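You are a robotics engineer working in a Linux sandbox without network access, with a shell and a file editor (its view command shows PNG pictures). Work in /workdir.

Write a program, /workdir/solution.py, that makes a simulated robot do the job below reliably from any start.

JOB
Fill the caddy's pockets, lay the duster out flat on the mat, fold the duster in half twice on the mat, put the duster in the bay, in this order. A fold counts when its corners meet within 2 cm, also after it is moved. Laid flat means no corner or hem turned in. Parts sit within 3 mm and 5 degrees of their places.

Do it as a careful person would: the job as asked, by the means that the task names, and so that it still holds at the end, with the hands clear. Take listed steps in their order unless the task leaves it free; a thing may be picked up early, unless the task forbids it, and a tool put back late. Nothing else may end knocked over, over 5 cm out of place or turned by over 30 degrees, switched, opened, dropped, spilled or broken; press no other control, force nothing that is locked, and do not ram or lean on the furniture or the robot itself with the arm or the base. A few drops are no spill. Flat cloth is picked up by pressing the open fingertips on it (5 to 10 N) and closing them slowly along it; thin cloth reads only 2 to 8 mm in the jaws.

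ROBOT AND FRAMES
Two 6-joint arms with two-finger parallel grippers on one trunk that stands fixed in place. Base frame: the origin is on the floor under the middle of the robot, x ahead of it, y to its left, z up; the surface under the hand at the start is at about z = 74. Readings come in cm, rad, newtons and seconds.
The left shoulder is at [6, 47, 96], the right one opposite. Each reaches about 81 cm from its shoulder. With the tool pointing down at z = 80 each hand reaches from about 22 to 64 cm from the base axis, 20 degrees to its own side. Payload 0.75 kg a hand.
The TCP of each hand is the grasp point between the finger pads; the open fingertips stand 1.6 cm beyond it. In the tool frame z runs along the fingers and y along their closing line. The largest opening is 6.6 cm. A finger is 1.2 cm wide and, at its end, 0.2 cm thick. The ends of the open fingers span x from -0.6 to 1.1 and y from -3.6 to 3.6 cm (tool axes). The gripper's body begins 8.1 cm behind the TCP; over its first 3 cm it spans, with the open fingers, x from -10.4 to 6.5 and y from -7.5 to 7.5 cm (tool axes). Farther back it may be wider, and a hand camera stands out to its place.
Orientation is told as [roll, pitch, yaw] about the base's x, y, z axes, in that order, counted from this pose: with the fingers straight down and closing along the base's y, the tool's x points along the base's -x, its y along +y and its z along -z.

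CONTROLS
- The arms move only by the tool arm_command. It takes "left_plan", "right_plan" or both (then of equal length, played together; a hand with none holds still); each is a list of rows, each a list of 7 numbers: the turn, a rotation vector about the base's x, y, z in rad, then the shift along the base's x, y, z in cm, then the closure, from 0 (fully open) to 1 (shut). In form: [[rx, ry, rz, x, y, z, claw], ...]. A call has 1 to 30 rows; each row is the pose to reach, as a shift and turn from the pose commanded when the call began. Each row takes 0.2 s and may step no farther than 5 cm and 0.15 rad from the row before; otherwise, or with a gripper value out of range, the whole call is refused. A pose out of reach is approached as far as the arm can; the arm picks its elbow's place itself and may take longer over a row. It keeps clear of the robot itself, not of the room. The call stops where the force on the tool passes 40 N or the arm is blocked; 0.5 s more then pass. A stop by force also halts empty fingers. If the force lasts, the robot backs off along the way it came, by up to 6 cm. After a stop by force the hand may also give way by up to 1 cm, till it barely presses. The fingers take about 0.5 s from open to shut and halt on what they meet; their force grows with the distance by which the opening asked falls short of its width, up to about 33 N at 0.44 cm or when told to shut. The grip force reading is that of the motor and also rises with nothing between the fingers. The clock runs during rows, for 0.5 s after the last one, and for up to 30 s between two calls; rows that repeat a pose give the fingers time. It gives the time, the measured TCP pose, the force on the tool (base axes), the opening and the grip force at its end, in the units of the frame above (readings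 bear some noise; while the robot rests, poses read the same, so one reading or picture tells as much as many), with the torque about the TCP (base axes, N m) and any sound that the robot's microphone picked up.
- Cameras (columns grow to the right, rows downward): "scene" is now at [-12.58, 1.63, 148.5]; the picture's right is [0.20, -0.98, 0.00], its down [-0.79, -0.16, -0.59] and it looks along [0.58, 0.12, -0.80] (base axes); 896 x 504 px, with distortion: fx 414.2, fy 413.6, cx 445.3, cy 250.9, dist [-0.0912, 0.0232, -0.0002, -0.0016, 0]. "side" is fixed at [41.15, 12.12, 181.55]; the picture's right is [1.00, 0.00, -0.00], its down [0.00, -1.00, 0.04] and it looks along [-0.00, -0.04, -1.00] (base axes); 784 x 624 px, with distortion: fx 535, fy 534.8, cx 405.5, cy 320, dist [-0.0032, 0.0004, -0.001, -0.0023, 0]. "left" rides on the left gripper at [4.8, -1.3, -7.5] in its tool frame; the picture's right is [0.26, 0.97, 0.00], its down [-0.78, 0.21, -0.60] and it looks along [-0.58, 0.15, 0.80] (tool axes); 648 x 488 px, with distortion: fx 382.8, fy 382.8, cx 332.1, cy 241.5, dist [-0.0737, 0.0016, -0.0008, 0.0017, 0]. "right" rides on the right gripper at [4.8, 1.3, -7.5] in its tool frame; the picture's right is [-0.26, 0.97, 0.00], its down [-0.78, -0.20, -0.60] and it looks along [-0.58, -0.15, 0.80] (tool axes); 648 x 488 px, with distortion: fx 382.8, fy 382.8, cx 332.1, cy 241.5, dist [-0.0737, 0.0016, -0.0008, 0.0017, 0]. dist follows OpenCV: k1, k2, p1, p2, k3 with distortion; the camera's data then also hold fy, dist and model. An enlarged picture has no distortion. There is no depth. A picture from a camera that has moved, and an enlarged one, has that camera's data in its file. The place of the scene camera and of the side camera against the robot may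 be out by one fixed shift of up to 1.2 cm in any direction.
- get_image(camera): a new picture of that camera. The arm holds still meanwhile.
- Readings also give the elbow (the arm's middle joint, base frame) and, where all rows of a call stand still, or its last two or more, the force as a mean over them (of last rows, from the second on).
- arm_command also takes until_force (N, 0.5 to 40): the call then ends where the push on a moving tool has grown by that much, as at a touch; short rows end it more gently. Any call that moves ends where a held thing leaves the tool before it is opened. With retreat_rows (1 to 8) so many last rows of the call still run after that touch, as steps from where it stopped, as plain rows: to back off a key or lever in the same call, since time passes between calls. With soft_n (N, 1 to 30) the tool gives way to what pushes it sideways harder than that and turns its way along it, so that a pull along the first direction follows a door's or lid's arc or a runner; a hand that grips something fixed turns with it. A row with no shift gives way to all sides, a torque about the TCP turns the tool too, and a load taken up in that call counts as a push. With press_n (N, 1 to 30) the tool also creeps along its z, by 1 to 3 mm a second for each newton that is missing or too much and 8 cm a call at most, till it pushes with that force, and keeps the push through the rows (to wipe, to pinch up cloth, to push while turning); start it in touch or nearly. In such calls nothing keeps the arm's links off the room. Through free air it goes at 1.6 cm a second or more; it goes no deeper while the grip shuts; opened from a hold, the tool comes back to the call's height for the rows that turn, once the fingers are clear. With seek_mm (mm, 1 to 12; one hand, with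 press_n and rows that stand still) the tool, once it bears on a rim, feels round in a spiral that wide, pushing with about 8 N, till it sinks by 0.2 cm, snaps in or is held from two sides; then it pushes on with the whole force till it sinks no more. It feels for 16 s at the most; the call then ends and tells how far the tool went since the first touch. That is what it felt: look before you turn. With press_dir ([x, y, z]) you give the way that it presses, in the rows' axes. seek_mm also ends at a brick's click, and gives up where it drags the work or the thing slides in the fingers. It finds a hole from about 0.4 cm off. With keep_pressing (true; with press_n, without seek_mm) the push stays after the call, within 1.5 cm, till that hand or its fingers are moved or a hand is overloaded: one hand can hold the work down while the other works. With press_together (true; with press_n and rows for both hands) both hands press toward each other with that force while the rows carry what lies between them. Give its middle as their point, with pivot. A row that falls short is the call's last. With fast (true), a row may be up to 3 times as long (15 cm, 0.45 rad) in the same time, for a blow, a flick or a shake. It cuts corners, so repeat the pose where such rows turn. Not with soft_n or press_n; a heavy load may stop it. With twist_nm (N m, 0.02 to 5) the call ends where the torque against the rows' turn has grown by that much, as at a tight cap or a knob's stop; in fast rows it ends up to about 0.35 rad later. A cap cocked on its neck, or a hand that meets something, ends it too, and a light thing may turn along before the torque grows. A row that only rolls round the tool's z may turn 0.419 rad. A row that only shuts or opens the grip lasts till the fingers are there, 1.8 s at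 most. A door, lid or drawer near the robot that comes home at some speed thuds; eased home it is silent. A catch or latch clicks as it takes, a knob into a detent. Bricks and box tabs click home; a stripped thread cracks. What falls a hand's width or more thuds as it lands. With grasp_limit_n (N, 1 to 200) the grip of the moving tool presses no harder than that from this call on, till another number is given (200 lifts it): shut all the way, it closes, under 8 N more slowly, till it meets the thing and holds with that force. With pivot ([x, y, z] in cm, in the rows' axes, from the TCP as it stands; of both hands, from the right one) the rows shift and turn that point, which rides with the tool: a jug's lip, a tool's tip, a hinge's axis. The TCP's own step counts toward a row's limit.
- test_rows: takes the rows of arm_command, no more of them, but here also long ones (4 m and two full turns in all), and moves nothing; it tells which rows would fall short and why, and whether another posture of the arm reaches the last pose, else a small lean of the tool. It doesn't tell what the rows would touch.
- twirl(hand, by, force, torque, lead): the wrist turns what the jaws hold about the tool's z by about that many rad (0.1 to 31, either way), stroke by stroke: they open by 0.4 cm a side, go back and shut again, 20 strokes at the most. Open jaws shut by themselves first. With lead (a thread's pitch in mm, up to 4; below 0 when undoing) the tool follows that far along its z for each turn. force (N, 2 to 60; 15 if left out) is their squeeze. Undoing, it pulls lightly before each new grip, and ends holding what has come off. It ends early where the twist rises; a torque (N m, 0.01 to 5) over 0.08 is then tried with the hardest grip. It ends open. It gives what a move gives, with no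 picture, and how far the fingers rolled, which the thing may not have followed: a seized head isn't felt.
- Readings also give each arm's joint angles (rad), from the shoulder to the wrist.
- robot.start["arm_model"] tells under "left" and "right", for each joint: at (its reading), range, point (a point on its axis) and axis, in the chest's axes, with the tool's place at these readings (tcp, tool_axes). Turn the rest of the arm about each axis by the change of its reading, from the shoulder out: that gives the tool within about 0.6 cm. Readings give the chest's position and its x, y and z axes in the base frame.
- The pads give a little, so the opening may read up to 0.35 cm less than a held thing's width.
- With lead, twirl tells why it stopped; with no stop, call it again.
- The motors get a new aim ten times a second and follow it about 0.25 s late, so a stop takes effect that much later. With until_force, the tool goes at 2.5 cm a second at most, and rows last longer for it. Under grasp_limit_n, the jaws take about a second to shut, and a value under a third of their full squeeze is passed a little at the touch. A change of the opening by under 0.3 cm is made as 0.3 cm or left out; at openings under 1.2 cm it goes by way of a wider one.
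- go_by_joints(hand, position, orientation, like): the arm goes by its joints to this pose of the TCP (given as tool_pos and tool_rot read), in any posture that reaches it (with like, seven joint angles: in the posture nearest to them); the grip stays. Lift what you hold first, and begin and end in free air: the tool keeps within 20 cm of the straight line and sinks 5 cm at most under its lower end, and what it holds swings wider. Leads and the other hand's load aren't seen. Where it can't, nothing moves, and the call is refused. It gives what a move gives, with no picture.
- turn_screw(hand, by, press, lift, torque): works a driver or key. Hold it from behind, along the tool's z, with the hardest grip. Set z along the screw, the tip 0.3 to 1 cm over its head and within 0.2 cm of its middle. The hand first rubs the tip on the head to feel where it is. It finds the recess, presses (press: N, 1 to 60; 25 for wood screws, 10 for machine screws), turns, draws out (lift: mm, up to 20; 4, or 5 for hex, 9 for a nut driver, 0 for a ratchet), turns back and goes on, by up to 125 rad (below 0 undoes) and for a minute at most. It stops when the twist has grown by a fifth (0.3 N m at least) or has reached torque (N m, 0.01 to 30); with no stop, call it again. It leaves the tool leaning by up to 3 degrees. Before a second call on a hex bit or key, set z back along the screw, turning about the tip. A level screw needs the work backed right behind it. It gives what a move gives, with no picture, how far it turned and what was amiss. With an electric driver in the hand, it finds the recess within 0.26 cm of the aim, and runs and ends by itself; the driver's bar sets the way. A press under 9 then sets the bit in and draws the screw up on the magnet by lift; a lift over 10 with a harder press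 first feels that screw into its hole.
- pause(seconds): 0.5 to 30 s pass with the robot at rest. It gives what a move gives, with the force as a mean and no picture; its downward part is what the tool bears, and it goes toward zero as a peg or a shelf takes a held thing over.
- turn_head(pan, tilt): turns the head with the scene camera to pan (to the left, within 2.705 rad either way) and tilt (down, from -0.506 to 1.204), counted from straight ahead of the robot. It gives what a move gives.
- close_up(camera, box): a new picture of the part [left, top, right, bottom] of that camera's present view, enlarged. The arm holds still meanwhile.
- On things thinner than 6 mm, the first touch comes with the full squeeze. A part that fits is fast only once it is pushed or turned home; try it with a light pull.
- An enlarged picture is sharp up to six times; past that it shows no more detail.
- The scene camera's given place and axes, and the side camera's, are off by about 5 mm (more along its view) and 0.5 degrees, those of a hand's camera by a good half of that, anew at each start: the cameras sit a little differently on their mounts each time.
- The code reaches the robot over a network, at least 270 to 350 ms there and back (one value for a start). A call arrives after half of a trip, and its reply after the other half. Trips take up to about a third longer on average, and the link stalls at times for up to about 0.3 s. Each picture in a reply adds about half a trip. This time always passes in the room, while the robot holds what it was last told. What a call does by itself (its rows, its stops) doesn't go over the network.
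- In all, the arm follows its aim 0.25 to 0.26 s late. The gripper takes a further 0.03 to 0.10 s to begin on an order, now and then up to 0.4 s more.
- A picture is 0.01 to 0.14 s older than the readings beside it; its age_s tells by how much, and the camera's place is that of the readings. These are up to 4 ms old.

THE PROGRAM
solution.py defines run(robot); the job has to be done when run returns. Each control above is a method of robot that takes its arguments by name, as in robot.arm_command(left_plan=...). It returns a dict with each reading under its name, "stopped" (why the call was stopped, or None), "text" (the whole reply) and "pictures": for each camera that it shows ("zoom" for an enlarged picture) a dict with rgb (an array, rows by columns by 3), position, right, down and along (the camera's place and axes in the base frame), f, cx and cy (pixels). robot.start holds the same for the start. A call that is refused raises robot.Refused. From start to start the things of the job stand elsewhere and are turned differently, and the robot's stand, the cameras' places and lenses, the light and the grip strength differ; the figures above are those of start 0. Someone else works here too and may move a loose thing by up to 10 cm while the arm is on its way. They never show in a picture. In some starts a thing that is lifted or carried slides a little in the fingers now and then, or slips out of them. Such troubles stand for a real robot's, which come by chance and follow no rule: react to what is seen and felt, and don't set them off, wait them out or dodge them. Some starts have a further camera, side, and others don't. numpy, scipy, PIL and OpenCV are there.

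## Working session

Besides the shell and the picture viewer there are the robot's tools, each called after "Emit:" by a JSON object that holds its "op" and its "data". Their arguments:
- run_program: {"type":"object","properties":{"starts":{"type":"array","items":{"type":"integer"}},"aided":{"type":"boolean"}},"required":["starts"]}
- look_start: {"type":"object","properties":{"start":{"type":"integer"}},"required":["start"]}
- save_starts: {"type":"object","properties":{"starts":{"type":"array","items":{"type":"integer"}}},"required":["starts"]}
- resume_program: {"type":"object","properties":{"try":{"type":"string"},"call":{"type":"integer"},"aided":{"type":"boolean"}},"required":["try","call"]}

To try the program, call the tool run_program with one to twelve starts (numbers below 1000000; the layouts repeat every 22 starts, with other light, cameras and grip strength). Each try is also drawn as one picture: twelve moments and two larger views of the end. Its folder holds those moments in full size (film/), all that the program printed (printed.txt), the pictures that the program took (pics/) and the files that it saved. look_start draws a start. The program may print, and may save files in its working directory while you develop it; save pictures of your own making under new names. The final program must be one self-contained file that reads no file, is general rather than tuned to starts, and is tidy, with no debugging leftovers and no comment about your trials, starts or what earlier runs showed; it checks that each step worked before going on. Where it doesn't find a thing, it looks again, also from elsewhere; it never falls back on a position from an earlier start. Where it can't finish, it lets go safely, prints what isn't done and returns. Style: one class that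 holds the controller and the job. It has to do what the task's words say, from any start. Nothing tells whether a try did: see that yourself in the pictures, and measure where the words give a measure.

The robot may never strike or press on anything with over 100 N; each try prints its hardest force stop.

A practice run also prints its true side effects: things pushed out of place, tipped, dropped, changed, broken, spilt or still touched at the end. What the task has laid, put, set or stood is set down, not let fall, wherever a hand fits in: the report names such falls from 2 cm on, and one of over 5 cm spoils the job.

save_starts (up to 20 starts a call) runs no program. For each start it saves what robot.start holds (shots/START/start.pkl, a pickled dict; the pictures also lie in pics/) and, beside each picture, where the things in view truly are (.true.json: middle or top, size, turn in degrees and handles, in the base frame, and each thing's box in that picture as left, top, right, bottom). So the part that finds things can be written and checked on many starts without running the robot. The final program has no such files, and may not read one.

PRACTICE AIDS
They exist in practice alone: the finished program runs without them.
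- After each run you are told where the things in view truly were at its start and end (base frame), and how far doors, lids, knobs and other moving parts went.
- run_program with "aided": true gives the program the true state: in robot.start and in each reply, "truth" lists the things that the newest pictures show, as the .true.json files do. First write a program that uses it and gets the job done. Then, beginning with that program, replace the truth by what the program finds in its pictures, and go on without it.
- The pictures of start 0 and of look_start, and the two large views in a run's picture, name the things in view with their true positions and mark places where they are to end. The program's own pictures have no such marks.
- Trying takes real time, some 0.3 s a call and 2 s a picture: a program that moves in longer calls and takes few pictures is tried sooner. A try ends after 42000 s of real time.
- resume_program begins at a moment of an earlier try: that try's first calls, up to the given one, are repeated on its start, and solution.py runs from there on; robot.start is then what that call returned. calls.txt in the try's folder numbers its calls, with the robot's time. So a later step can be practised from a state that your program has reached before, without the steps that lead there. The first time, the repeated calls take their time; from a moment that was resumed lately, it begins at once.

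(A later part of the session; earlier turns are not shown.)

```bash
cd /workdir; for s in 8 9 10 13 14; do echo "=== $s"; grep -E "PASS|FOLD|ERR|strip|GRIP|packet|SCOOP|bay|RESULT|REACH|MISSED|PARTS|END|Trace|Error" runs/095_start$s/log.txt | cut -c1-170; done; tail -30 runs/095_start16/log.txt | cut -c1-200
```

```text
=== 8
[130|p36|t275|r530] PARTS True
[143|p37|t317|r836] PASS trail
[161|p38|t358|r1087] PASS rough
[180|p39|t399|r1211] PASS rough
[186|p40|t413|r1233] PASS draw
[187|p41|t413|r1235] FOLD1
[201|p42|t447|r1372] ERR fold1 [ 0.81 -0.99 -0.5 ] [-0.98 -1.31  0.5 ] top 1.9
[201|p42|t447|r1372]   strip 1.6 (False, True)
[207|p43|t463|r1402] ERR turned max 29.9 top 1.9 [-1.5  -0.22  0.4 ] [20.17 18.84  0.  ] [20.36 20.15  0.5 ]
[213|p44|t478|r1430] ERR turned max 30.1 top 1.8 [-1.31  0.88  0.4 ] [27.8   0.13 -0.1 ] [28.79  1.05  0.4 ]
[213|p44|t478|r1430] FOLD2 left [43.27  4.62] 0
[220|p45|t495|r1459] ERR ridge max 27.1 top 2.1 [-1.31  0.78  0.4 ] [24.9  0.5 -0.1] [25.79  1.11  0.4 ]
[233|p45|t540|r1712]   GRIP True [0.46, 0.46]
[234|p46|t540|r1716] ERR held max 21.3 top 5.5 [-2.51  0.57  0.4 ] [18.8   0.13  0.  ] [17.7  -0.19  0.4 ]
[236|p47|t544|r1741] ERR hang max 5.7 top 18.8 [ 0.31 -0.9  -2.5 ] [ 0.98  1.41 -0.8 ] [ 2.41 -0.67  2.8 ]
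[244|p48|t562|r1800] ERR fold2 max 5.5 top 3.4 [3.89 0.65 0.  ] [1.58 1.82 0.3 ] [-1.5  -0.12  0.9 ]
[244|p48|t562|r1800]   packet est inf True
[273|p49|t642|r2333] PASS rough
[300|p50|t695|r2589] PASS rough
[305|p51|t708|r2632]    REACH arm_command ['right hand out of reach, approached as far as the arm can: row 11 (row 11: joint 2 at its end (1 is at the shoulder); short by
[319|p51|t737|r2738] PASS rough
[337|p52|t777|r2878] PASS hem
[343|p53|t791|r2903] PASS tug
[361|p54|t831|r3083] PASS hem
[362|p55|t831|r3085] FOLD1
[376|p56|t872|r3211] ERR fold1 [-0.02  1.7  -1.5 ] [-1.1   0.29  0.  ] top 2.0
[376|p56|t872|r3211]   strip 1.7 (False, True)
[382|p57|t888|r3241] ERR turned max 29.6 top 2.0 [-0.51  0.99 -0.1 ] [20.75 21.15 -0.2 ] [19.56 19.94  1.3 ]
[388|p58|t903|r3272] ERR turned max 29.8 top 2.0 [ 0.29  1.1  -0.1 ] [29.56  3.36 -0.2 ] [27.87  3.04  1.3 ]
[388|p58|t903|r3272] FOLD2 left [43.31  4.32] 3
[395|p59|t920|r3312] ERR ridge max 27.6 top 2.7 [ 0.09  1.1  -0.1 ] [27.36  3.63 -0.2 ] [25.66  3.41  1.3 ]
[407|p59|t958|r3468]   GRIP False [6.54, 6.54]
[408|p60|t958|r3471] ERR nogrip max 25.8 top 2.9 [-0.21  1.2   0.  ] [25.24  5.3  -0.1 ] [22.46  3.67  1.2 ]
[408|p60|t958|r3471] FOLD2 left [43.92  4.75] 7
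[415|p61|t975|r3525] ERR ridge max 24.3 top 3.3 [-0.31  1.2  -0.1 ] [23.74  4.79 -0.2 ] [20.76  3.35  1.1 ]
[427|p61|t1008|r3708]   GRIP False [6.46, 6.54]
[428|p62|t1008|r3709] ERR nogrip max 23.3 top 3.8 [-0.52  1.49  0.2 ] [22.54  4.97 -0.1 ] [19.66  3.54  1.2 ]
[455|p63|t1064|r3949] PASS rough
[475|p64|t1111|r4233] PASS rough
[491|p65|t1150|r4398] PASS rough
[497|p66|t1164|r4424] PASS draw
[511|p67|t1199|r4517] PASS bend
[512|p68|t1199|r4518] FOLD1
[527|p69|t1244|r4698] ERR fold1 [-1.05  3.89 -1.1 ] [-1.19 -1.11  0.7 ] top 3.2
[527|p69|t1244|r4698]   strip 4.0 (False, True)
[553|p70|t1298|r4945] PASS rough
[553|p70|t1298|r4945] END
=== 9
[128|p36|t241|r436] PARTS True
[141|p37|t277|r646] PASS trail
[158|p38|t331|r1059] PASS rough
[177|p39|t371|r1230] PASS rough
[197|p40|t412|r1425] PASS rough
[213|p41|t454|r1570] PASS rough
[219|p42|t468|r1592] PASS draw
[220|p43|t468|r1594] FOLD1
[234|p44|t505|r1739] ERR fold1 [-0.6 -0.8 -0.4] [-2.3  -0.49  0.  ] top 2.1
[234|p44|t505|r1739]   strip 2.4 (False, True)
[240|p45|t521|r1769] ERR turned max 29.4 top 2.0 [ 0.1 -1.  -0.4] [ 16.72 -24.16  -0.4 ] [ 18.02 -22.06  -0.4 ]
[246|p46|t536|r1798] ERR turned max 29.3 top 2.0 [ 0.7 -0.7 -0.4] [28.17 -8.2  -0.4 ] [27.88 -5.8  -0.4 ]
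[252|p47|t551|r1823] ERR turned max 30.0 top 2.0 [ 0.8 -0.6 -0.4] [29.79 -3.8  -0.4 ] [29.2 -1.4 -0.4]
[252|p47|t551|r1823] FOLD2 right [41.16 -2.52] -3
[260|p48|t569|r1880] ERR ridge max 28.5 top 2.4 [ 0.7 -0.6 -0.4] [28.39 -2.9  -0.4 ] [27.6 -0.5 -0.4]
[271|p48|t605|r2078]   GRIP False [6.55, 6.55]
[272|p49|t605|r2079] ERR nogrip max 29.7 top 2.0 [ 0.3 -1.  -0.4] [29.59 -2.3  -0.4 ] [29.2  0.3 -0.4]
[272|p49|t605|r2079] FOLD2 right [40.44 -2.93] -0
[280|p50|t622|r2129] ERR ridge max 27.7 top 2.4 [ 0.3 -1.  -0.5] [27.59 -1.9  -0.5 ] [26.8   0.71 -0.5 ]
[291|p50|t662|r2312]   GRIP False [6.53, 6.51]
[292|p51|t662|r2314] ERR nogrip max 27.0 top 2.5 [ 0.4 -1.2 -0.4] [27.   -0.39 -0.4 ] [24.31  2.02 -0.4 ]
[292|p51|t662|r2314] FOLD2 right [40.05 -3.31] 2
[300|p52|t679|r2371] ERR ridge max 24.9 top 3.0 [ 0.3 -1.2 -0.4] [24.9  -0.59 -0.4 ] [22.11  1.52 -0.4 ]
[311|p52|t716|r2569]   GRIP False [6.49, 6.49]
[312|p53|t716|r2571] ERR nogrip max 25.2 top 3.6 [ 0.09 -1.5  -0.4 ] [25.2  -1.09 -0.4 ] [22.4   1.32 -0.4 ]
[336|p54|t789|r2862] PASS rough
[355|p55|t829|r3017] PASS rough
[376|p56|t873|r3206] PASS turn
[397|p57|t916|r3346] PASS hem
[413|p58|t951|r3451] PASS turn
[431|p59|t988|r3623] PASS hem
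[448|p60|t1024|r3775] PASS hem
[460|p61|t1052|r3834] PASS bend
[476|p62|t1087|r3960] PASS turn
[492|p63|t1121|r4153] PASS hem
[513|p64|t1165|r4397] PASS turn
[536|p65|t1212|r4575] PASS rough
[548|p66|t1240|r4642] PASS bend
[565|p67|t1276|r4805] PASS hem
[565|p67|t1276|r4805] END
=== 10
[133|p36|t272|r519] PARTS True
[146|p37|t307|r746] PASS trail
[163|p38|t348|r977] MISSED
[167|p38|t357|r1019] PASS rough
[187|p39|t401|r1192] PASS rough
[206|p40|t444|r1317] PASS rough
[231|p41|t498|r1539] PASS rough
[249|p42|t546|r1718] PASS turn
[277|p43|t607|r1965] PASS rough
[295|p44|t648|r2174] PASS turn
[309|p45|t687|r2289] PASS trail
[331|p46|t734|r2532] PASS rough
[350|p47|t776|r2707] PASS rough
[372|p48|t825|r2883] PASS turn
[388|p49|t866|r3045] PASS rough
[404|p50|t915|r3217] PASS turn
[420|p51|t966|r3365] PASS rough
[438|p52|t1007|r3523] PASS turn
[452|p53|t1042|r3673] PASS trail
[475|p54|t1090|r3862] PASS rough
[491|p55|t1124|r3978] MISSED
[496|p55|t1135|r4006] PASS rough
[518|p56|t1191|r4363] PASS rough
[534|p57|t1235|r4525] MISSED
[538|p57|t1246|r4550] PASS rough
[552|p58|t1281|r4661] PASS trail
[571|p59|t1323|r4846] PASS rough
[571|p59|t1323|r4846] END
=== 13
[121|p36|t233|r403] PARTS True
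[134|p37|t266|r630] PASS trail
[161|p38|t353|r1172] PASS rough
[180|p39|t407|r1402] PASS rough
[198|p40|t447|r1529] PASS rough
[222|p41|t494|r1711] PASS turn
[238|p42|t529|r1819] PASS hem
[239|p43|t529|r1820] FOLD1
[254|p44|t569|r1990] ERR fold1 [ 0.7  0.1 -1.3] [-1.19 -1.21  0.  ] top 2.9
[254|p44|t569|r1990]   strip 1.7 (False, True)
[260|p45|t584|r2028] ERR turned max 29.0 top 1.9 [ 0.79  0.81 -1.3 ] [ 22.82 -17.85  -1.3 ] [ 22.61 -16.25  -1.3 ]
[266|p46|t599|r2067] ERR turned max 29.3 top 1.9 [ 0.09  1.1  -1.3 ] [29.21 -1.   -1.3 ] [28.2   0.29 -1.3 ]
[266|p46|t599|r2067] FOLD2 right [41.84 -3.7 ] -1
[273|p47|t616|r2111] ERR ridge max 26.9 top 2.9 [ 0.09  1.1  -1.3 ] [26.91 -0.82 -1.3 ] [25.8   0.37 -1.3 ]
[285|p47|t662|r2353]   GRIP False [6.53, 6.48]
[286|p48|t662|r2355] ERR nogrip max 29.3 top 1.9 [-0.51  1.3  -1.4 ] [28.7  -0.31 -1.4 ] [27.19  1.28 -1.4 ]
[286|p48|t662|r2355] FOLD2 right [41.81 -4.36] 0
[293|p49|t678|r2416] ERR ridge max 27.5 top 2.1 [-0.41  1.3  -1.4 ] [27.   -0.22 -1.4 ] [25.39  1.27 -1.4 ]
[304|p49|t721|r2661]   GRIP True [0.36, 0.31]
[305|p50|t721|r2664] ERR held max 25.6 top 4.0 [-1.21  1.79 -1.5 ] [24.3   0.06 -1.3 ] [19.67  3.93 -1.5 ]
[307|p51|t726|r2689] ERR hang max 6.3 top 18.9 [ 2.29  0.82 -1.7 ] [ 4.    0.53 -1.7 ] [3.67 4.22 2.8 ]
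[314|p52|t742|r2749] ERR fold2 max 5.5 top 2.7 [2.59 1.02 0.2 ] [3.79 0.93 0.5 ] [-0.23  4.6   0.  ]
[314|p52|t742|r2749]   packet est inf True
[336|p53|t799|r3017] PASS rough
[340|p54|t808|r3041]    REACH arm_command ["right hand out of reach, approached as far as the arm can: row 1 (row 1: the arm would meet the robot's body; short by 0.6 cm 
[354|p54|t854|r3213] PASS rough
[373|p55|t890|r3347] MISSED
[377|p55|t898|r3367] PASS hem
[396|p56|t938|r3501] PASS rough
[402|p57|t951|r3540] PASS tug
[409|p58|t970|r3583] PASS bend
[426|p59|t1006|r3756] PASS turn
[444|p60|t1045|r3900] PASS hem
[445|p61|t1045|r3902] FOLD1
[459|p62|t1079|r4049] ERR fold1 [-1.23  3.79  0.  ] [-0.6 -0.5 -0.1] top 3.4
[459|p62|t1079|r4049]   strip 4.0 (False, True)
[475|p63|t1115|r4230] PASS rough
[493|p64|t1165|r4485] PASS rough
[509|p65|t1202|r4618] PASS rough
[524|p66|t1239|r4775] PASS turn
[524|p66|t1239|r4775] END
=== 14
[128|p33|t277|r539] PARTS True
[141|p34|t310|r747] PASS trail
[159|p35|t358|r1082] PASS rough
[178|p36|t402|r1216] PASS rough
[195|p37|t440|r1357] PASS turn
[213|p38|t478|r1485] PASS hem
[214|p39|t478|r1487] FOLD1
[228|p40|t513|r1581] ERR fold1 [ 0.  -0.2 -0.7] [-0.5 -1.6 -1.5] top 2.6
[228|p40|t513|r1581]   strip 1.7 (False, True)
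[246|p41|t550|r1750] PASS rough
[252|p42|t564|r1771] PASS draw
[253|p43|t564|r1773] FOLD1
[267|p44|t603|r1939] ERR fold1 [ 3.1 -2.   0. ] [-0.8 -2.5 -1. ] top 2.6
[267|p44|t603|r1939]   strip 3.7 (False, True)
[290|p45|t652|r2153] PASS rough
[291|p46|t652|r2155] FOLD1
[305|p47|t700|r2363] ERR fold1 [ 3.1 -2.4  0. ] [-0.6 -3.2 -1.8] top 2.0
[305|p47|t700|r2363]   strip 3.9 (False, True)
[323|p48|t738|r2529] PASS rough
[331|p49|t756|r2566] PASS bend
[349|p50|t795|r2702] PASS hem
[350|p51|t795|r2704] FOLD1
[364|p52|t835|r2841] ERR fold1 [ 1.  -3.3  0. ] [-5.5 -3.6 -0.9] top 2.5
[364|p52|t835|r2841]   strip 6.6 (False, True)
[388|p53|t886|r3077] PASS rough
[405|p54|t922|r3201] MISSED
[410|p54|t934|r3227] PASS rough
[436|p55|t990|r3405] PASS rough
[453|p56|t1028|r3550] PASS hem
[454|p57|t1028|r3552] FOLD1
[468|p58|t1071|r3722] ERR fold1 [ 2.4 -1.1  0. ] [ 0.2 -1.6 -1.1] top 1.8
[468|p58|t1071|r3722]   strip 2.6 (False, True)
[474|p59|t1087|r3762] ERR turned max 30.1 top 1.8 [-0.8 -1.5 -1.1] [16.38 21.61 -1.1 ] [15.38 23.91 -1.1 ]
[480|p60|t1102|r3799] ERR turned max 30.5 top 1.8 [-1.6 -0.3 -1.1] [27.7  -0.48 -1.1 ] [28.8   1.82 -1.1 ]
[480|p60|t1102|r3799] FOLD2 left [40.74  2.54] -0
[487|p61|t1120|r3835] ERR ridge max 27.8 top 2.5 [-1.6 -0.4 -1.1] [25.3  -0.88 -1.1 ] [26.2   1.02 -1.  ]
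[498|p61|t1157|r4005]   GRIP False [6.54, 6.54]
[499|p62|t1157|r4006] ERR nogrip max 25.1 top 3.6 [-1.7 -0.3 -1.1] [23.   -1.68 -1.1 ] [23.4  -0.08 -0.9 ]
[499|p62|t1157|r4006] FOLD2 left [40.58  2.73] -2
[506|p63|t1174|r4064] ERR ridge max 22.4 top 3.8 [-1.7 -0.5 -1.1] [20.2  -1.88 -1.1 ] [20.7  -0.28 -0.9 ]
[516|p63|t1220|r4359]   GRIP True [0.32, 0.38]
[517|p64|t1220|r4364] ERR held max 19.7 top 5.7 [-2.3 -0.2 -1.2] [17.1  -3.39 -1.2 ] [17.2  -2.29 -1.  ]
[519|p65|t1225|r4397] ERR hang max 3.1 top 20.5 [ 0.7 -0.4 -2.4] [ 1.2 -1.1 -0.1] [ 2.6  0.5 -0.1]
[527|p66|t1243|r4468] ERR fold2 max 3.1 top 2.7 [3.  0.9 0. ] [ 1.2 -1.1  0. ] [1.2 0.3 0.5]
[527|p66|t1243|r4468]   packet est 4.6 True
[533|p67|t1259|r4519] ERR turned max 3.0 top 2.7 [0.9 2.9 0. ] [1.6 0.4 0. ] [0.4 1.1 0.5]
[539|p68|t1276|r4571] ERR turned max 3.1 top 2.7 [-1.   2.9  0. ] [1.1 1.2 0. ] [-0.3  1.2  0.5]
[549|p69|t1304|r4677] SCOOP False
[550|p70|t1304|r4679] ERR scoop max 3.0 top 2.5 [-0.8  2.9  0. ] [1.1 1.3 0. ] [-0.2  0.9  0.5]
[551|p71|t1304|r4681] ERR after scoop max 3.0 top 2.5 [-0.8  2.9  0. ] [1.1 1.3 0. ] [-0.2  0.9  0.5]
[560|p72|t1330|r4781] SCOOP False
[561|p73|t1330|r4783] ERR scoop max 3.1 top 2.5 [-0.7  3.   0. ] [1.1 1.4 0. ] [0.3 0.4 0.4]
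[562|p74|t1330|r4785] ERR after scoop max 3.1 top 2.5 [-0.7  3.   0. ] [1.1 1.4 0. ] [0.3 0.4 0.4]
[571|p75|t1353|r4855] SCOOP False
[572|p76|t1353|r4857] ERR scoop max 3.1 top 2.4 [-0.6  3.   0. ] [1.  1.5 0. ] [0.4 0.3 0.3]
[573|p77|t1353|r4858] ERR after scoop max 3.1 top 2.4 [-0.6  3.   0. ] [1.  1.5 0. ] [0.4 0.3 0.3]
[583|p78|t1383|r5005] SCOOP False
[584|p79|t1383|r5006] ERR scoop max 3.3 top 2.6 [-0.5  3.1  0. ] [1.1 1.6 0. ] [0.6 0.  0.2]
[585|p80|t1383|r5008] ERR after scoop max 3.3 top 2.6 [-0.5  3.1  0. ] [1.1 1.6 0. ] [0.6 0.  0.2]
[586|p81|t1383|r5010] ERR end max 3.3 top 2.6 [-0.5  3.1  0. ] [1.1 1.6 0. ] [0.6 0.  0.2]
[586|p81|t1383|r5010] RESULT False mat 3.1 bay 3.3
[586|p81|t1383|r5010] END
[153|p43|t315|r599]    !! line tester [ 29.29 -33.95  76.1 ] true [ 32.34 -32.45] foot 0.0 yaw 88.0 tilt 90
[153|p43|t315|r599] MOVE line tester right seat cost 1.8 lean 60 w 2.6 [ 29.29 -33.95] [ 33.85 -52.49]
[155|p44|t320|r613]   see 0.65 [-0.02  0.03 -0.  ]
[157|p45|t323|r620]   see 0.69 [ 0.    0.01 -0.  ]
[159|p45|t326|r628]   picked True [ 0.11 -0.    0.01] 2.52 true [ 32.24 -32.45] foot 0.0 yaw -145.0 tilt 90
[162|p46|t335|r655]   held 0.58 [ 0.06 -0.09 -0.08] 0.0
[162|p46|t335|r655]   caddy 0.46 [ 0.11  0.36 -0.45]
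[162|p46|t335|r655]     miss [-0.52  0.32  1.9 ] [ 1.3   0.99 -0.62]
[163|p46|t338|r662]     miss [ 0.13 -0.04 -0.05] [-0.12  0.16  0.09]
[164|p46|t340|r669]     miss [0.07 0.06 0.19] [ 0.14 -0.32  0.1 ]
[165|p47|t340|r672]   held 0.52 [-0.01  0.01 -0.01] 0.0
[165|p47|t340|r672]   caddy 0.28 [-0.1  -0.83  0.37]
[165|p47|t340|r672]     miss [ 0.17  0.7  -0.2 ] [ 0.14 -0.32  1.68]
[166|p47|t343|r679]     miss [-0.06  0.2   0.13] [-0.15  0.27  0.03]
[167|p47|t344|r683]     miss [ 0.1  -0.14 -0.09] [-0.14 -0.2   0.1 ]
[168|p47|t346|r689]     miss [0.   0.01 0.02] [-0.13 -0.03 -0.23]
[169|p48|t346|r691]   held 0.50 [-0.05  0.06 -0.01] -0.0
[169|p48|t346|r691]   caddy 0.29 [-0.05  0.1  -0.03]
[169|p48|t346|r691]     miss [-0.01 -0.14  0.04] [-0.13 -0.03 -0.23]
[170|p48|t349|r699]     miss [-0.05 -0.05 -0.06] [ 0.05  0.01 -0.13]
[171|p48|t351|r704]   lower 0.09 F [-1.4, 1.8, 1.1]
[172|p48|t352|r710]   lower 0.66 F [-3.9, 1.8, 21.2]
[172|p48|t352|r710]   put True 2.52
[175|p49|t359|r732] SURVEY SSSSFSS [ 40.13 -52.33]
[175|p49|t359|r732]    !! torch [ 47.08 -38.2   75.23] true [ 42.65 -38.16] foot -0.7 yaw 96.0 tilt 93
[176|p50|t359|r743] SURVEY SSSSFSS [ 40.13 -52.33]
[176|p50|t359|r743]    !! torch [ 47.07 -38.2   75.23] true [ 42.65 -38.16] foot -0.7 yaw 96.0 tilt 93
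[177|p51|t359|r754] SURVEY SSSSFSS [ 40.13 -52.33]
[177|p51|t359|r754]    !! torch [ 47.08 -38.2   75.23] true [ 42.65 -38.16] foot -0.7 yaw 96.0 tilt 93
[177|p51|t359|r756] PARTS False
```

```bash
cd /workdir; ls -t dev | head -150 | tr '\n' ' '; echo; ls runs | tr '\n' ' ' | sed 's/_start/:/g' | cut -c1-3000; echo; cat dev/sel.py dev/nf.py; cat dev/pa.py | head -80
```

```text
__pycache__ job.py smoke.py u2.py ed.py src_093 pk.py nf.py w9.py w8.py w7.py u1.py f_089.py w6.py w5.py w4.py w3.py w2.py w1.py v2.py v1.py sel.py sf.py f_078.py r10.py r9.py r8.py r7.py r6.py r5.py r4.py r3.py show.sh r2.py all.py r1.py f_052.py q11.py q10.py q9.py q8.py q7.py q6.py q5.py q4.py q3.py q2.py q1.py z4.py z3.py dbg.py mk.py z2.py z1.py job_052.py cl3.py job_050.py b_044.py f_044.py y1.py x4.py f1tab.py x3.py t32.py t31.py byv.py x2.py ps.py crep.py x1.py fake.py t30.py t29.py st2.py t28.py full.py corner.py states.py f_old.py t27.py t26.py ear.py t25.py t24.py rep.py pv.py t3.py pa.py t23.py t22.py t21.py t20.py t19.py t18.py t17.py t16.py t15.py t2.py t5.py t4.py t1.py pick.py t14.py tipdata.py t13.py t12.py t11.py t10.py t9.py t8.py cl2.py last.py cl.py t7.py t6.py build.py cal.pkl vis0.py multi.py lib.py sheet.py 
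003:0 004:0 005:10 005:13 005:16 005:9 006:14 006:16 006:9 007:0 007:10 007:16 007:18 008:10 008:11 008:13 008:16 008:19 008:9 009:13 010:13 011:13 012:13 013:13 014:13 015:13 016:13 017:13 018:13 019:13 020:0 020:11 020:14 020:3 020:7 020:9 021:9 022:3 023:0 023:11 023:14 023:16 023:7 023:9 024:0 024:10 024:14 024:3 024:7 024:9 025:0 026:0 026:10 026:16 026:3 026:7 026:9 027:1 027:10 027:3 027:5 027:7 027:9 028:11 029:11 030:11 031:11 032:11 033:11 034:11 035:11 036:11 037:11 038:11 039:0 039:1 039:10 039:11 039:13 039:14 039:16 039:19 039:3 039:5 039:7 039:9 040:11 041:11 042:11 043:11 044:0 044:11 044:12 044:14 044:15 044:16 044:18 044:2 044:20 044:4 044:6 044:8 045:11 046:14 047:10 047:11 047:12 047:13 047:14 047:15 047:16 047:19 047:6 047:7 047:8 047:9 048:10 048:11 048:12 048:13 048:14 048:15 048:16 048:19 048:6 048:7 048:8 048:9 049:10 049:11 049:12 049:13 049:14 049:15 049:16 049:19 049:6 049:7 049:8 049:9 050:10 050:11 050:12 050:13 050:14 050:15 050:16 050:19 050:6 050:7 050:8 050:9 051:14 052:0 052:1 052:10 052:13 052:14 052:16 052:3 052:5 052:6 052:7 052:8 052:9 053:9 054:9 055:9 056:9 057:9 058:9 059:9 060:9 061:9 062:9 063:9 064:9 065:9 066:9 067:9 068:9 069:9 070:9 071:9 072:9 073:9 074:9 075:9 076:9 077:9 078:9 079:9 080:0 080:1 080:10 080:13 080:14 080:16 080:3 080:5 080:6 080:7 080:8 080:9 081:13 082:13 083:13 084:13 085:13 086:13 087:13 088:13 089:13 090:13 091:13 092:13 093:13 094:9 095:0 095:1 095:10 095:13 095:14 095:16 095:3 095:5 095:6 095:7 095:8 095:9 

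"sheet of chosen pictures: sel.py cols RUN:regex[:lo:hi] ..."
import sys,re; sys.path.insert(0,'/workdir/dev')
from dbg import *
cols=int(sys.argv[1]); w=1800//cols; h=w*2//3; ims=[]
for a in sys.argv[2:]:
  run,pat,*r=a.split(':'); lo,hi=map(int,r) if r else (0,9999)
  for e in loadlog(run):
    if not(lo<=e['n']<=hi and re.search(pat,str(e['tag']))): continue
    v=getview(e); im=v.rgb[:,:,::-1].copy(); f=min(w/im.shape[1],h/im.shape[0]); im=cv2.resize(im,None,fx=f,fy=f,interpolation=cv2.INTER_AREA)[:h,:w]
    if 'duster' in e['truth']:
        C=totable(e,e['truth']['duster']['own_corners']); _,far,near=e.get('err') or (0,[0,3],[1,2])
        for k,c in zip([far[0],near[0],near[1],far[1]],[(0,0,255),(255,0,255),(255,0,0),(255,255,255)]): cv2.circle(im,tuple(int(a*f) for a in np.clip(project(v,C[k]),-999,9999)),3,c,1)
    t=np.zeros((h,w,3),np.uint8); t[:im.shape[0],:im.shape[1]]=im
    for c,th in(((0,0,0),3),((255,255,255),1)): cv2.putText(t,f"{run[-7:].replace('start','')} n{e['n']} {e['tag']}",(3,14),0,.5,c,th)
    ims.append(t)
ims+=[np.zeros((h,w,3),np.uint8)]*(-len(ims)%cols)
cv2.imwrite('/workdir/v/s.png',np.vstack([np.hstack(ims[i:i+cols]) for i in range(0,len(ims),cols)]))
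import sys; sys.path.insert(0,'/workdir/dev')
from dbg import *
ims=[]
for s in map(int,sys.argv[2:]):
  for e in loadlog(f'{sys.argv[1]}_start{s}'):
    if e['tag']!='duster' or e['truth']['duster']['lies_open']<.895: continue
    v=getview(e); d=find_duster(v,square(e['mat'].centre,[25,62]))
    if d is None or is_flat(d.shape): continue
    g=np.mgrid[19:-19:-.15,19:-19:-.15].transpose(1,2,0)+d.shape.centre
    im=sample(v.rgb,project(v,at_height(g,.2)),0).astype(np.uint8)[:,:,::-1].copy()
    for c in totable(e,e['truth']['duster']['own_corners']):
        p=(19-(c[:2]-d.shape.centre))/.15; cv2.circle(im,(int(p[1]),int(p[0])),3,(0,0,255),1); cv2.putText(im,'%.1f'%(c[2]-74),(int(p[1])+3,int(p[0])),0,.35,(255,0,0),1)
    cv2.putText(im,f"{s} n{e['n']}",(3,12),0,.45,(255,255,255),1); ims.append(im)
cols=7; ims=ims[:35]; ims+=[ims[0]*0]*(-len(ims)%cols)
cv2.imwrite('v/s.png',np.vstack([np.hstack(ims[i:i+cols]) for i in range(0,len(ims),cols)]))
from cl3 import *
TN=dict(zip([p.name for p in PARTS],['small screw pot','spare push switch','spare lock relay','fuse case','pocket torch','pocket line tester','lens cleaner bottle']))
class P3(D3):
    def tr(s,p):
        t=s.truth.get(TN[p.name]); return t and f"true {s.to_table(t['centre'])[:2]} foot {t['foot_top_z'][0]-74:.1f} yaw {t['yaw']} tilt {t['tilt']}"
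    def survey(s):
        s.tag='survey'; ok=super().survey(); s.log[-1]['found']=dict(s.found); s.log[-1]['caddy']=s.caddy; s.dump(); s.save(f's{s.n}.pkl')
        s.note('SURVEY',''.join('S' if s.is_seated(p) else '-' if p.name not in s.found else 'u' if s.found[p.name][1][2,2]>.9 else 'F' for p in PARTS),s.caddy and s.caddy[0][:2])
        for p in PARTS:
            t=s.truth.get(TN[p.name])
            if t and (p.name not in s.found or t['tilt']>3 or norm(placed(s.found[p.name],p.height/2*UP)-s.to_table(t['centre']))>.3): s.note('   !!',p.name,s.found.get(p.name,[0])[0],s.tr(p))
        return ok
    def move_part(s,pl):
        s.note('MOVE',pl.part.name,pl.hand,'seat' if pl.rim else 'aside',f'cost {pl.cost:.1f} lean {np.degrees(np.arcsin(-pl.grip[1][2,0])):.0f} w {pl.width}',s.found[pl.part.name][0][:2],pl.target[0][:2]); s.tag='pick '+pl.part.name; super().move_part(pl)
    def pick(s,pl):
        h=super().pick(pl); s.note('  picked',h,pl.held and pl.held[0]-undone(pl.grip)[0],s.opening(pl.hand),s.tr(pl.part)); s.tag='put '+pl.part.name; return h
    def check_hold(s,pl,v):
        held=pl.held; h=super().check_hold(pl,v); s.log[-1].update(held=held,held2=pl.held,caddy=s.caddy,hand=pl.hand); s.dump(); return h
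    def put(s,pl,*a):
        ok=super().put(pl,*a); s.note('  put',ok,s.opening(pl.hand)); return ok
    def recognise(s,v,h):
        old=set(s.found); super().recognise(v,h)
        if s.log[-1]['cam']!='scene': s.note('  handlook',set(s.found)-old)
```

```bash
cd /workdir; python3 dev/sel.py 6 095_start3:.:190:250 095_start6:.:430:515 095_start8:.:186:245; sed -n 140,256p src/f_duster.py
```

```text
        self.lift_off(hand)
        return True

    def swivel(self, start, end, angle):
        """Press the open fingers on folded cloth and turn it as it lies, while they go from start to end."""
        hand = min(SIDE, key=lambda hand: norm(np.array([start, end]) - self.arms[hand].shoulder[:2]).max())
        out = start - self.arms[hand].shoulder[:2]
        nearer = np.clip(norm(out) - 55.8, 0, 3) * unit(out)
        start, end = start - nearer, end - about_z(angle)[:2, :2] @ nearer
        self.come_down({hand: tip_pose(at_height(start, 0.4), tool_axes(heading(out) - angle / 2))}, WIDE_GAP, 5.0)
        place, axes = self.goal(hand)
        path = [(place + level(part * (end - start)), about_z(part * angle) @ axes) for part in np.linspace(0.25, 1, 4)]
        self.travel({hand: [(), (), (), *path]}, speed=5, rest=1, **pressing(3))
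        self.lift_off(hand)

    def quarter_turn(self, shape, way, centre):
        """Turn folded cloth by a quarter, to the left if the way is 1, and bring it to this centre. Its new shape."""
        angle = way * np.pi / 2 - shape.yaw
        for _ in range(5):
            step, yaw = np.clip(1.12 * angle, -1, 1), shape.yaw
            self.swivel(shape.centre, centre, step)
            shape = self.see_shape()
            if shape is None:
                break
            angle -= 0.7 * step + wrap(shape.yaw - yaw - 0.7 * step, np.pi / 2)
            if abs(angle) < 0.2 and norm(shape.centre - centre) < 2.2:
                return shape
        return None

    def smooth_out(self, sweeps, further=0.0):
        """Set pinches down and open the fingers along the cloth, so that it lies flat again."""
        self.correct({hand: (self.pose(hand)[0] + (TABLE + 0.15 - self.tip(hand)[2]) * UP, self.pose(hand)[1])
                      for hand in sweeps}, 0.3)
        self.travel({hand: [(self.goal(hand)[0] + level(sweep), None, 4.5)] for hand, sweep in sweeps.items()}, rows=4, rest=1)
        if further:
            self.travel({hand: [(self.goal(hand)[0] + [0, further * SIDE[hand], 0],)] for hand in sweeps}, speed=6, rest=1)
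        self.park(*sweeps)

    def put_back(self, *hands):
        self.smooth_out({hand: np.zeros(2) for hand in hands})

    def let_go(self, hands, sweep):
        """Open the fingers and draw them out of a crease, tipping it over."""
        paths = {}
        for hand in hands:
            place = self.goal(hand)[0]
            paths[hand] = [(None, None, 2.0), (place + 1.3 * UP,), (place + np.r_[sweep, 1.8], None, 3.0),
                           (place + np.r_[1.2 * sweep, 7],)]
        self.travel(paths, speed=8)
        self.park(*hands)

    # ------------------------------------------------------------ opening the duster

    def see_duster(self):
        """The duster's outline and shape from an enlarged picture, looking round for it if need be."""
        bench, region = square(self.mat.centre, [25, 62]), square(self.work_centre(False), [25, 30])
        for _ in range(3):
            duster = find_duster(self.scene(at_height(region, 0.0)), bench)
            if duster and duster.whole:
                break
            duster = find_duster(self.scene(), bench)
            if duster:
                region = square(duster.centre, 27)
            else:
                self.park(*SIDE)
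        for hand, aside in product(SIDE, (10, 30)):
            if duster is None:
                view = self.look_down(hand, self.work_centre(False) + [0, aside * SIDE[hand]])
                duster = view and find_duster(view, bench)
        return duster

    def work_centre(self, on_mat=True):
        """The place for the open duster that both arms reach best: wholly on the mat, or anywhere near it."""
        room = np.full(2, MAT_HALF - CLOTH / 2 - 1.5) if on_mat else np.array([5.5, 14.0])
        return np.clip([43.5, 0.0], self.mat.centre - room, self.mat.centre + room)

    def pinch_near(self, hand, duster, tip, yaw, lean=0.0, within=1.5, room=0.95):
        """The best pinch at a tip of the outline, with both fingertips this far on the cloth, and its cost."""
        offsets = np.mgrid[-7:7.1:0.35, -7:7.1:0.35].reshape(2, -1).T
        middles = tip.spot + offsets[depth_in(duster.outline, tip.spot + offsets) > room + 0.3]
        parallax = np.clip(4 * tip.rough - 0.6, 0, 1.5) * unit(tip.spot - duster.view.place[:2])
        options = []
        for change in np.linspace(-within, within, 13):
            ends = square([0, 0], [0.6, 2.1], yaw + change)
            depth = depth_in(duster.outline, middles + np.vstack([ends, ends + parallax])[:, None]).min(0)
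            costs = norm(middles - tip.spot) + 6 * np.maximum(room - depth, 0)
            if len(costs):
                options.append((costs.min() + 3 * abs(change) / (1 + within), middles[costs.argmin()], yaw + change))
        for cost, middle, facing in sorted(options, key=lambda option: option[0]):
            pose = self.stance(hand, at_height(middle, 0.3), facing, lean)
            if pose:
                return Bag(pose=pose, cost=cost)
        return None

    def pinch_pair(self, duster, tips, **options):
        """Pinches for both hands at two tips, or None. They close along their line if there is room for it."""
        line = np.pi / 2 + wrap(heading(tips[LEFT].spot - tips[RIGHT].spot) - np.pi / 2)
        if abs(line - np.pi / 2) > 1.9:
            return None
        for facing, lean in ((False, 0.0), (True, 0.3), (True, 0.7)):
            grips = {hand: self.pinch_near(hand, duster, tips[hand], line - np.pi * ((hand == LEFT) if facing else 0.5),
                                           lean, **options) for hand in SIDE}
            if all(grips.values()):
                left, right = (grip.pose for grip in grips.values())
                if cdist(body(*left, 4.5), body(*right, 4.5)).min() > 3 and (facing or norm(left[0] - right[0]) > 21):
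                    return Bag(poses={LEFT: left, RIGHT: right}, facing=facing, costs=[grip.cost for grip in grips.values()])
        return None

    def hem_pinches(self, duster, shape):
        """Pinches on the near hem of a duster that is mostly open, just in from its corners, or None."""
        if duster.area < 0.76 * CLOTH ** 2 or shape.skew > 0.35 or shape.sides[1] < CLOTH - 3:
            return None
        tips = {}
        for hand, corner in ((LEFT, 1), (RIGHT, 2)):
            along = unit(shape.corners[3 - corner] - shape.corners[corner])
            axes = np.array([along, SIDE[hand] * across(along)])
            near = duster.outline[norm(duster.outline - shape.corners[corner]) < shape.blunt[corner] + 3]
```

View /workdir/v/s.png

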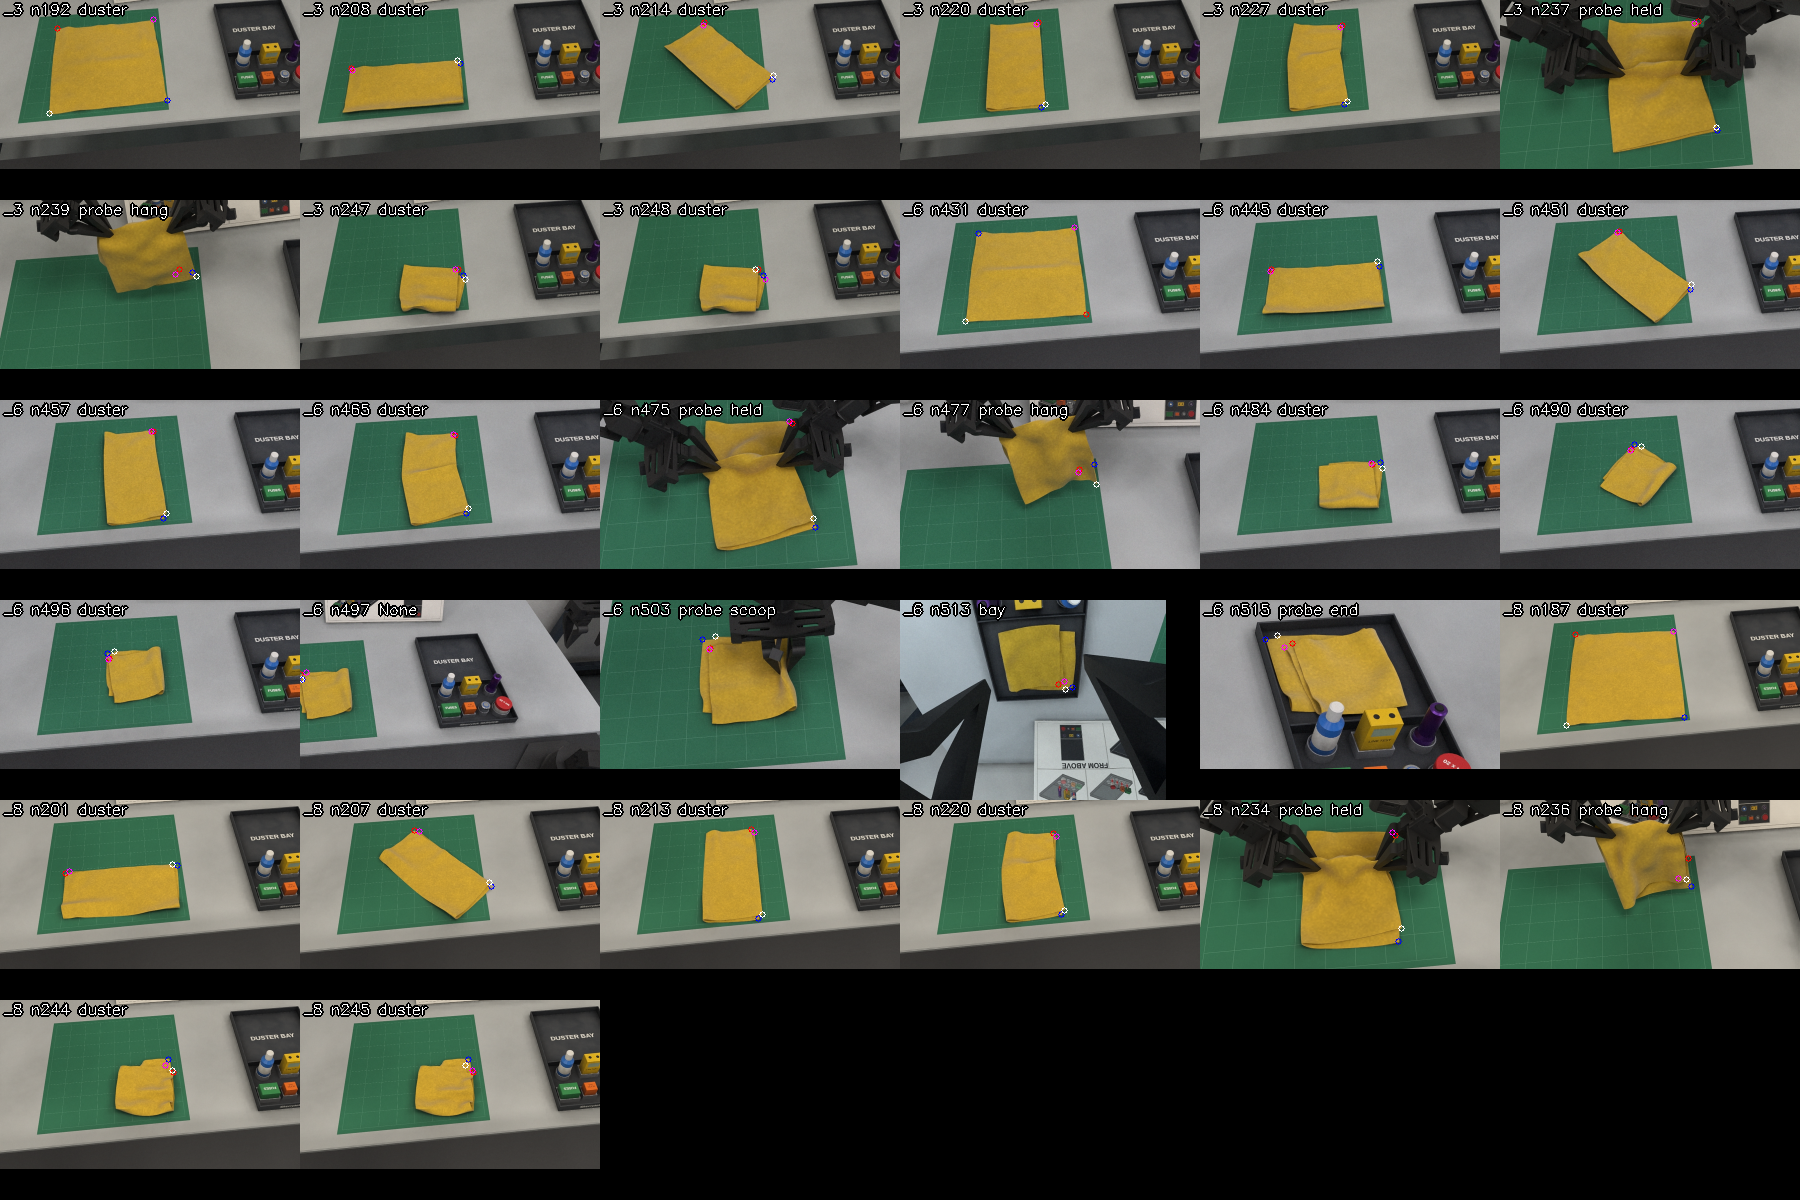

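```bash
cd /workdir; for f in x1 x2 x3 x4 y1 z1 z2 z3 z4 q1 q2 q3 q4 q5 q6 q7 q8 q9 q10 q11 r1 r2 r3 r4 r5 r6 r7 r8 r9 r10 v1 v2 w1 w2 w3 w4 w5 w6 w7 w8 w9; do echo "$f: $(grep -oE '^\s*def \w+' dev/$f.py | awk '{print $2}' | tr '\n' ' ') | $(grep -oE '"""[^"]*' dev/$f.py | head -2 | cut -c4-110 | tr '\n' ' ')"; done | cut -c1-230; grep -n "def fold\|def grip\|def lay_over\|def carry_over" -A1 dev/f_old.py dev/f_044.py dev/f_052.py dev/f_078.py | grep -v '^--' | cut -c1-200
```

```text
x1: blocks work_centre late corners err reaching spread fold_lengthwise err1 nudge fold_across fake_bay cycle main  | 
x2: hem_between apart best_pair open_further gather2 spread release fold_lengthwise err2 fold_across look_corner cycle main  | 
x3: fit_quad see_duster flat_pinches ear iron step spread hang_and_lay fold_across redo spread_of cycle main  | 
x4: level tilted held_axes lowest held lead lower lay unhand snap err4 ear bend_back step open_further spread fold_lengthwise nudge cross_pinches fold_across stow_test cycle config main  | 
y1: hard back  | 
z1: has_time nxt corners spread_of err1 err4 pinch open_further spread trail fold_lengthwise lead_packet scoop packet_look tidy back_to_mat packet_loop round_ cycle rot config main  | 
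z2: probe low_view first_fold_pinches fold2 scoop2 bay2 resumed main  | 
z3: err4 own fold2 clasp unclasp main  | 
z4: err4 crimp fold2 restraddle hang_in_bay main  | 
q1: pic grip2 trial strip_state main  | 
q2: own clasp arc main  | 
q3: flip_path main  | 
q4: rolled lead left_end slip_out flip main  | 
q5: clasp2 rel flip2 slide main  | 
q6: spans squeeze widen look main  | 
q7: nip hang_lay main  | 
q8: seed main  | 
q9: hang_len relay main  | 
q10: relay2 main  | 
q11: main  | 
r1: has_time corners spread_of err1 err4 pic pinch open_further draw_along fold_lengthwise nip lay_packet packet_look packet_loop round_ cycle config main test  | 
r2: strip_state spans arch duo lead2 main  | 
r3: err4 swivel facing nip2 hang_lay turn_to stow2 main  | 
r4: hpic nip2 line relay main  | 
r5: turn_to go up main  | 
r6: ridge straddle2 main  | 
r7: nip3 line main  | 
r8: arch1 pair go2 fold_arch main  | 
r9: bite astride main  | 
r10: packet_state scoop2 pleat tow back main  | 
v1: spans arch turn_astride take_ridge lay2 state main  | 
v2: swivel clasp sides main  | 
w1: variant zs corner_pinch main  | 
w2: lines push main  | 
w3: nip main  | 
w4: sp stroke main  | 
w5: nip main  | 
w6: nip main  | 
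w7: main  | 
w8: nip main  | 
w9: nip main  | 
dev/f_old.py:274:    def fold_lengthwise(self, poses):
dev/f_old.py-275-        """Hang the duster from its middle line and lay it down with the crease toward the robot."""
dev/f_old.py:286:    def fold_across(self, shape):
dev/f_old.py-287-        """Fold the strip in half toward the caddy.
dev/f_044.py:324:    def fold_lengthwise(self, poses):
dev/f_044.py-325-        """Hang the duster from its middle line and lay it down with the crease toward the robot."""
dev/f_044.py:336:    def fold_across(self, shape):
dev/f_044.py-337-        """Fold the strip in half toward the caddy.
dev/f_044.py:365:    def fold_twice(self):
dev/f_044.py-366-        """Lay the duster flat and fold it, beginning anew where a fold goes wrong. The packet's shape, or None."""
dev/f_052.py:371:    def fold_lengthwise(self, poses):
dev/f_052.py-372-        """Hang the duster from its middle line and lay it down with the crease toward the robot."""
dev/f_052.py:389:    def fold_across(self, strip, roll=0.6):
dev/f_052.py-390-        """Fold the strip in half toward the caddy.
dev/f_052.py:417:    def fold_twice(self):
dev/f_052.py-418-        """Lay the duster flat and fold it, beginning anew where a fold goes wrong. The packet's shape, or None."""
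dev/f_078.py:415:    def fold_lengthwise(self, poses):
dev/f_078.py-416-        """Hang the duster from its middle line and lay it down with the crease toward the robot."""
dev/f_078.py:441:    def fold_across(self, strip):
dev/f_078.py-442-        """Fold the strip in half toward the caddy.
dev/f_078.py:462:    def fold_twice(self):
dev/f_078.py-463-        """Lay the duster flat and fold it, beginning anew where a fold goes wrong. The packet's shape, or None."""
```

```bash
cd /workdir; sed -n 286,312p dev/f_old.py; sed -n 389,416p dev/f_052.py; for r in $(ls runs | grep -E '^0(2[3-9]|3[0-9]|4[0-9]|5[0-9])_'); do n=$(grep -c -E "ERR" runs/$r/log.txt 2>/dev/null); [ "$n" != "0" ] && echo -n "$r:$n "; done; echo; grep -n "def nudge" -A22 dev/x4.py | cut -c1-220
```

```text
    def fold_across(self, shape):
        """Fold the strip in half toward the caddy.

        A pinch takes only the upper layer, except at the crease. So a ridge is raised there first;
        it runs across both layers, and the fingers then close on it at the strip's middle.
        """
        hand = LEFT if shape.centre[1] > 3 else RIGHT
        out = toward(shape.yaw)
        middle = shape.centre + 0.4 * across(out)
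        crease = self.stance(hand, at_height(middle - (shape.size[0] / 2 - 1.7) * out, 0.3), shape.yaw, gap=6.5)
        ridge = self.stance(hand, at_height(middle, 0.45), shape.yaw)
        if not (crease and ridge and self.pinch({hand: crease}, 6.5)):
            self.park(hand)
            return
        self.travel({hand: [(crease[0] + 4 * UP,), (crease[0] + 0.3 * UP,), (None, None, 2.0), (crease[0] + 6 * UP,)]}, speed=7)
        self.come_down({hand: ridge}, 4.5, 5.0)
        self.gather([hand])
        self.take_up([hand])
        if self.opening(hand) < 0.34:
            self.smooth_out([hand], [0, 0])
            return
        end = np.array([middle[0], self.work_centre()[1] - 12])
        self.carry({hand: [(middle, 11.0, shape.yaw), (end + [0, 15], 16.0, 0.0)]}, speed=10, rest=3)
        self.carry({hand: [(end + [0, back], height, 0.0) for back, height in ((11, 12.5), (2, 3.8), (0, 1.5))]}, speed=10)
        self.let_go([hand], np.array([0, -3.0]))
        self.laid = [end + [side * CLOTH / 4, 0] for side in (1, -1)]
    def fold_across(self, strip, roll=0.6):
        """Fold the strip in half toward the caddy.

        A pinch takes only the upper layer, except at the crease. So a ridge is raised there first;
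        it runs across both layers, and the fingers then close on it at the strip's middle.
        """
        hand, middle = LEFT if strip.centre[1] > 3 else RIGHT, strip.corners.mean(0)
        crease = strip.corners[1:3].mean(0) + 1.2 * toward(strip.yaw)
        crease = self.stance(hand, at_height(crease, 0.3), strip.yaw, gap=6.5)
        ridge = self.stance(hand, at_height(middle, 0.45), strip.yaw)
        if not (crease and ridge and self.pinch({hand: crease}, 6.5, middle)):
            self.park(hand)
            return
        self.travel({hand: [(crease[0] + 4 * UP,), (crease[0] + 0.5 * UP,), (None, None, 2.0), (crease[0] + 6 * UP,)]}, speed=7)
        self.straddle(hand, ridge, 4.5)
        if self.opening(hand) < 0.32:
            self.put_back(hand)
            return
        end = np.maximum(self.mat.centre - [9.5, 7], [37, 6 if hand == LEFT else -30])
        self.carry({hand: [(middle, 11.0, ridge[1]), (end + [0, 22], 16.0, tool_axes(0.0), (0, -SIDE[hand]))]}, speed=10, rest=3)
        self.lead_packet(hand, end, 0.0, ((19, 12.5, 0.3 * roll), (7, 8.5, 0.7 * roll), (1.5, 3.4, roll), (0, 1.2, roll)))
        self.let_go([hand], np.array([0, -3.5]))
        self.laid = [end + [side * CLOTH / 4, 0] for side in (1, -1)]

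    def see_shape(self):
        duster = self.see_duster()
        return duster and duster.shape

045_start11: 046_start14: 047_start10:4 047_start14:1 047_start15:1 047_start19:5 048_start10:8 048_start11:8 048_start13:8 048_start14:19 048_start15:8 048_start16:19 048_start6:16 048_start8:8 048_start9:16 049_start10:5 049_start11:3 049_start12:3 049_start13:8 049_start15:9 049_start16:3 049_start6:14 049_start7:5 049_start9:3 050_start12:7 050_start13:15 050_start14:8 050_start16:8 050_start6:9 050_start8:9 050_start9:21 052_start0:4 052_start1:3 052_start10:6 052_start13:4 052_start14:3 052_start16:8 052_start3:3 052_start5:4 052_start6:11 052_start8:4 052_start9:13 053_start9:10 054_start9:13 055_start9:11 056_start9:6 057_start9:8 058_start9:11 059_start9:11 
112:    def nudge(s,kind):
113-        C=s.corners(); poses={}; drags={}; s.note('NUDGE',kind)
114-        for h,a,b in zip(SIDE,s.far,s.near):
115-            drags[h]=(C[b]-C[a])*[1,1,0]+[-.3,0,0]; spot=np.array([min(C[a,0],C[b,0])-kind,SIDE[h]*(min(SIDE[h]*C[[a,b],1])-2.)])
116-            poses[h]=s.stance(h,at_height(spot,.6),heading(spot-s.arms[h].shoulder[:2]),.1,1.)
117-        if not all(poses.values()): s.note('no nudge'); return
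118-        s.come_down(poses,1.); p={h:s.tip(h) for h in SIDE}
119-        s.travel({h:[(),(),(),(s.goal(h)[0]+drags[h]+.5*unit(drags[h]),)] for h in SIDE},speed=3,rest=2,press_n=1.5,press_dir=[0,0,-1])
120-        s.note('  dragged',*[s.tip(h)-p[h] for h in SIDE]); s.snap(C.mean(0),19); s.err1('nudging'); s.park(*SIDE)
121-    # ---- fold 2
122-    def cross_pinches(s,shape,kind,lift):
123-        out=toward(shape.yaw); far,near=(L,R_) if shape.centre[1]>0 else (R_,L)
124-        a=shape.centre-(shape.size[0]/2-.6)*out; short=14.65-np.sqrt(14.65**2-lift**2)
125-        b=shape.centre+(shape.size[0]/2-(1.3 if kind=='S' else 1.7+short))*out
126-        for dy,la,lb in product((0,.15,.3),(.62,.75),(.1,) if kind=='S' else(0.,-.12,-.24)):
127-            A=s.stance(near,at_height(a,.3),shape.yaw-SIDE[near]*dy,la,6.5)
128-            B=s.stance(far,at_height(b,.25),shape.yaw-SIDE[far]*np.pi/2,lb,4.5,-.11*SIDE[far]) if kind=='S' else s.stance(far,at_height(b,.3 if kind=='P' else .5),shape.yaw,lb,6.5)
129-            if A and B and min(cdist(body(A[0]+dz*UP,A[1],6.5),body(*B,6.5)).min() for dz in np.linspace(lift-8,lift+1,7))>2.:
130-                return Bag(near=near,far=far,A=A,B=B,width=norm(b-a)+short,line=shape.yaw+np.pi*(far==R_),out=out)
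131-    def fold_across(s,shape):
132-        kind,lift,rolls=s.f2[s.handled['f2']%len(s.f2)]; s.handled['f2']+=1; s.note('FOLD2',kind,lift,rolls); rolls=(0,.75) if kind=='S' else rolls
133-        p=s.cross_pinches(shape,kind,lift)
134-        if not p: s.note('no cross pose'); return False
```

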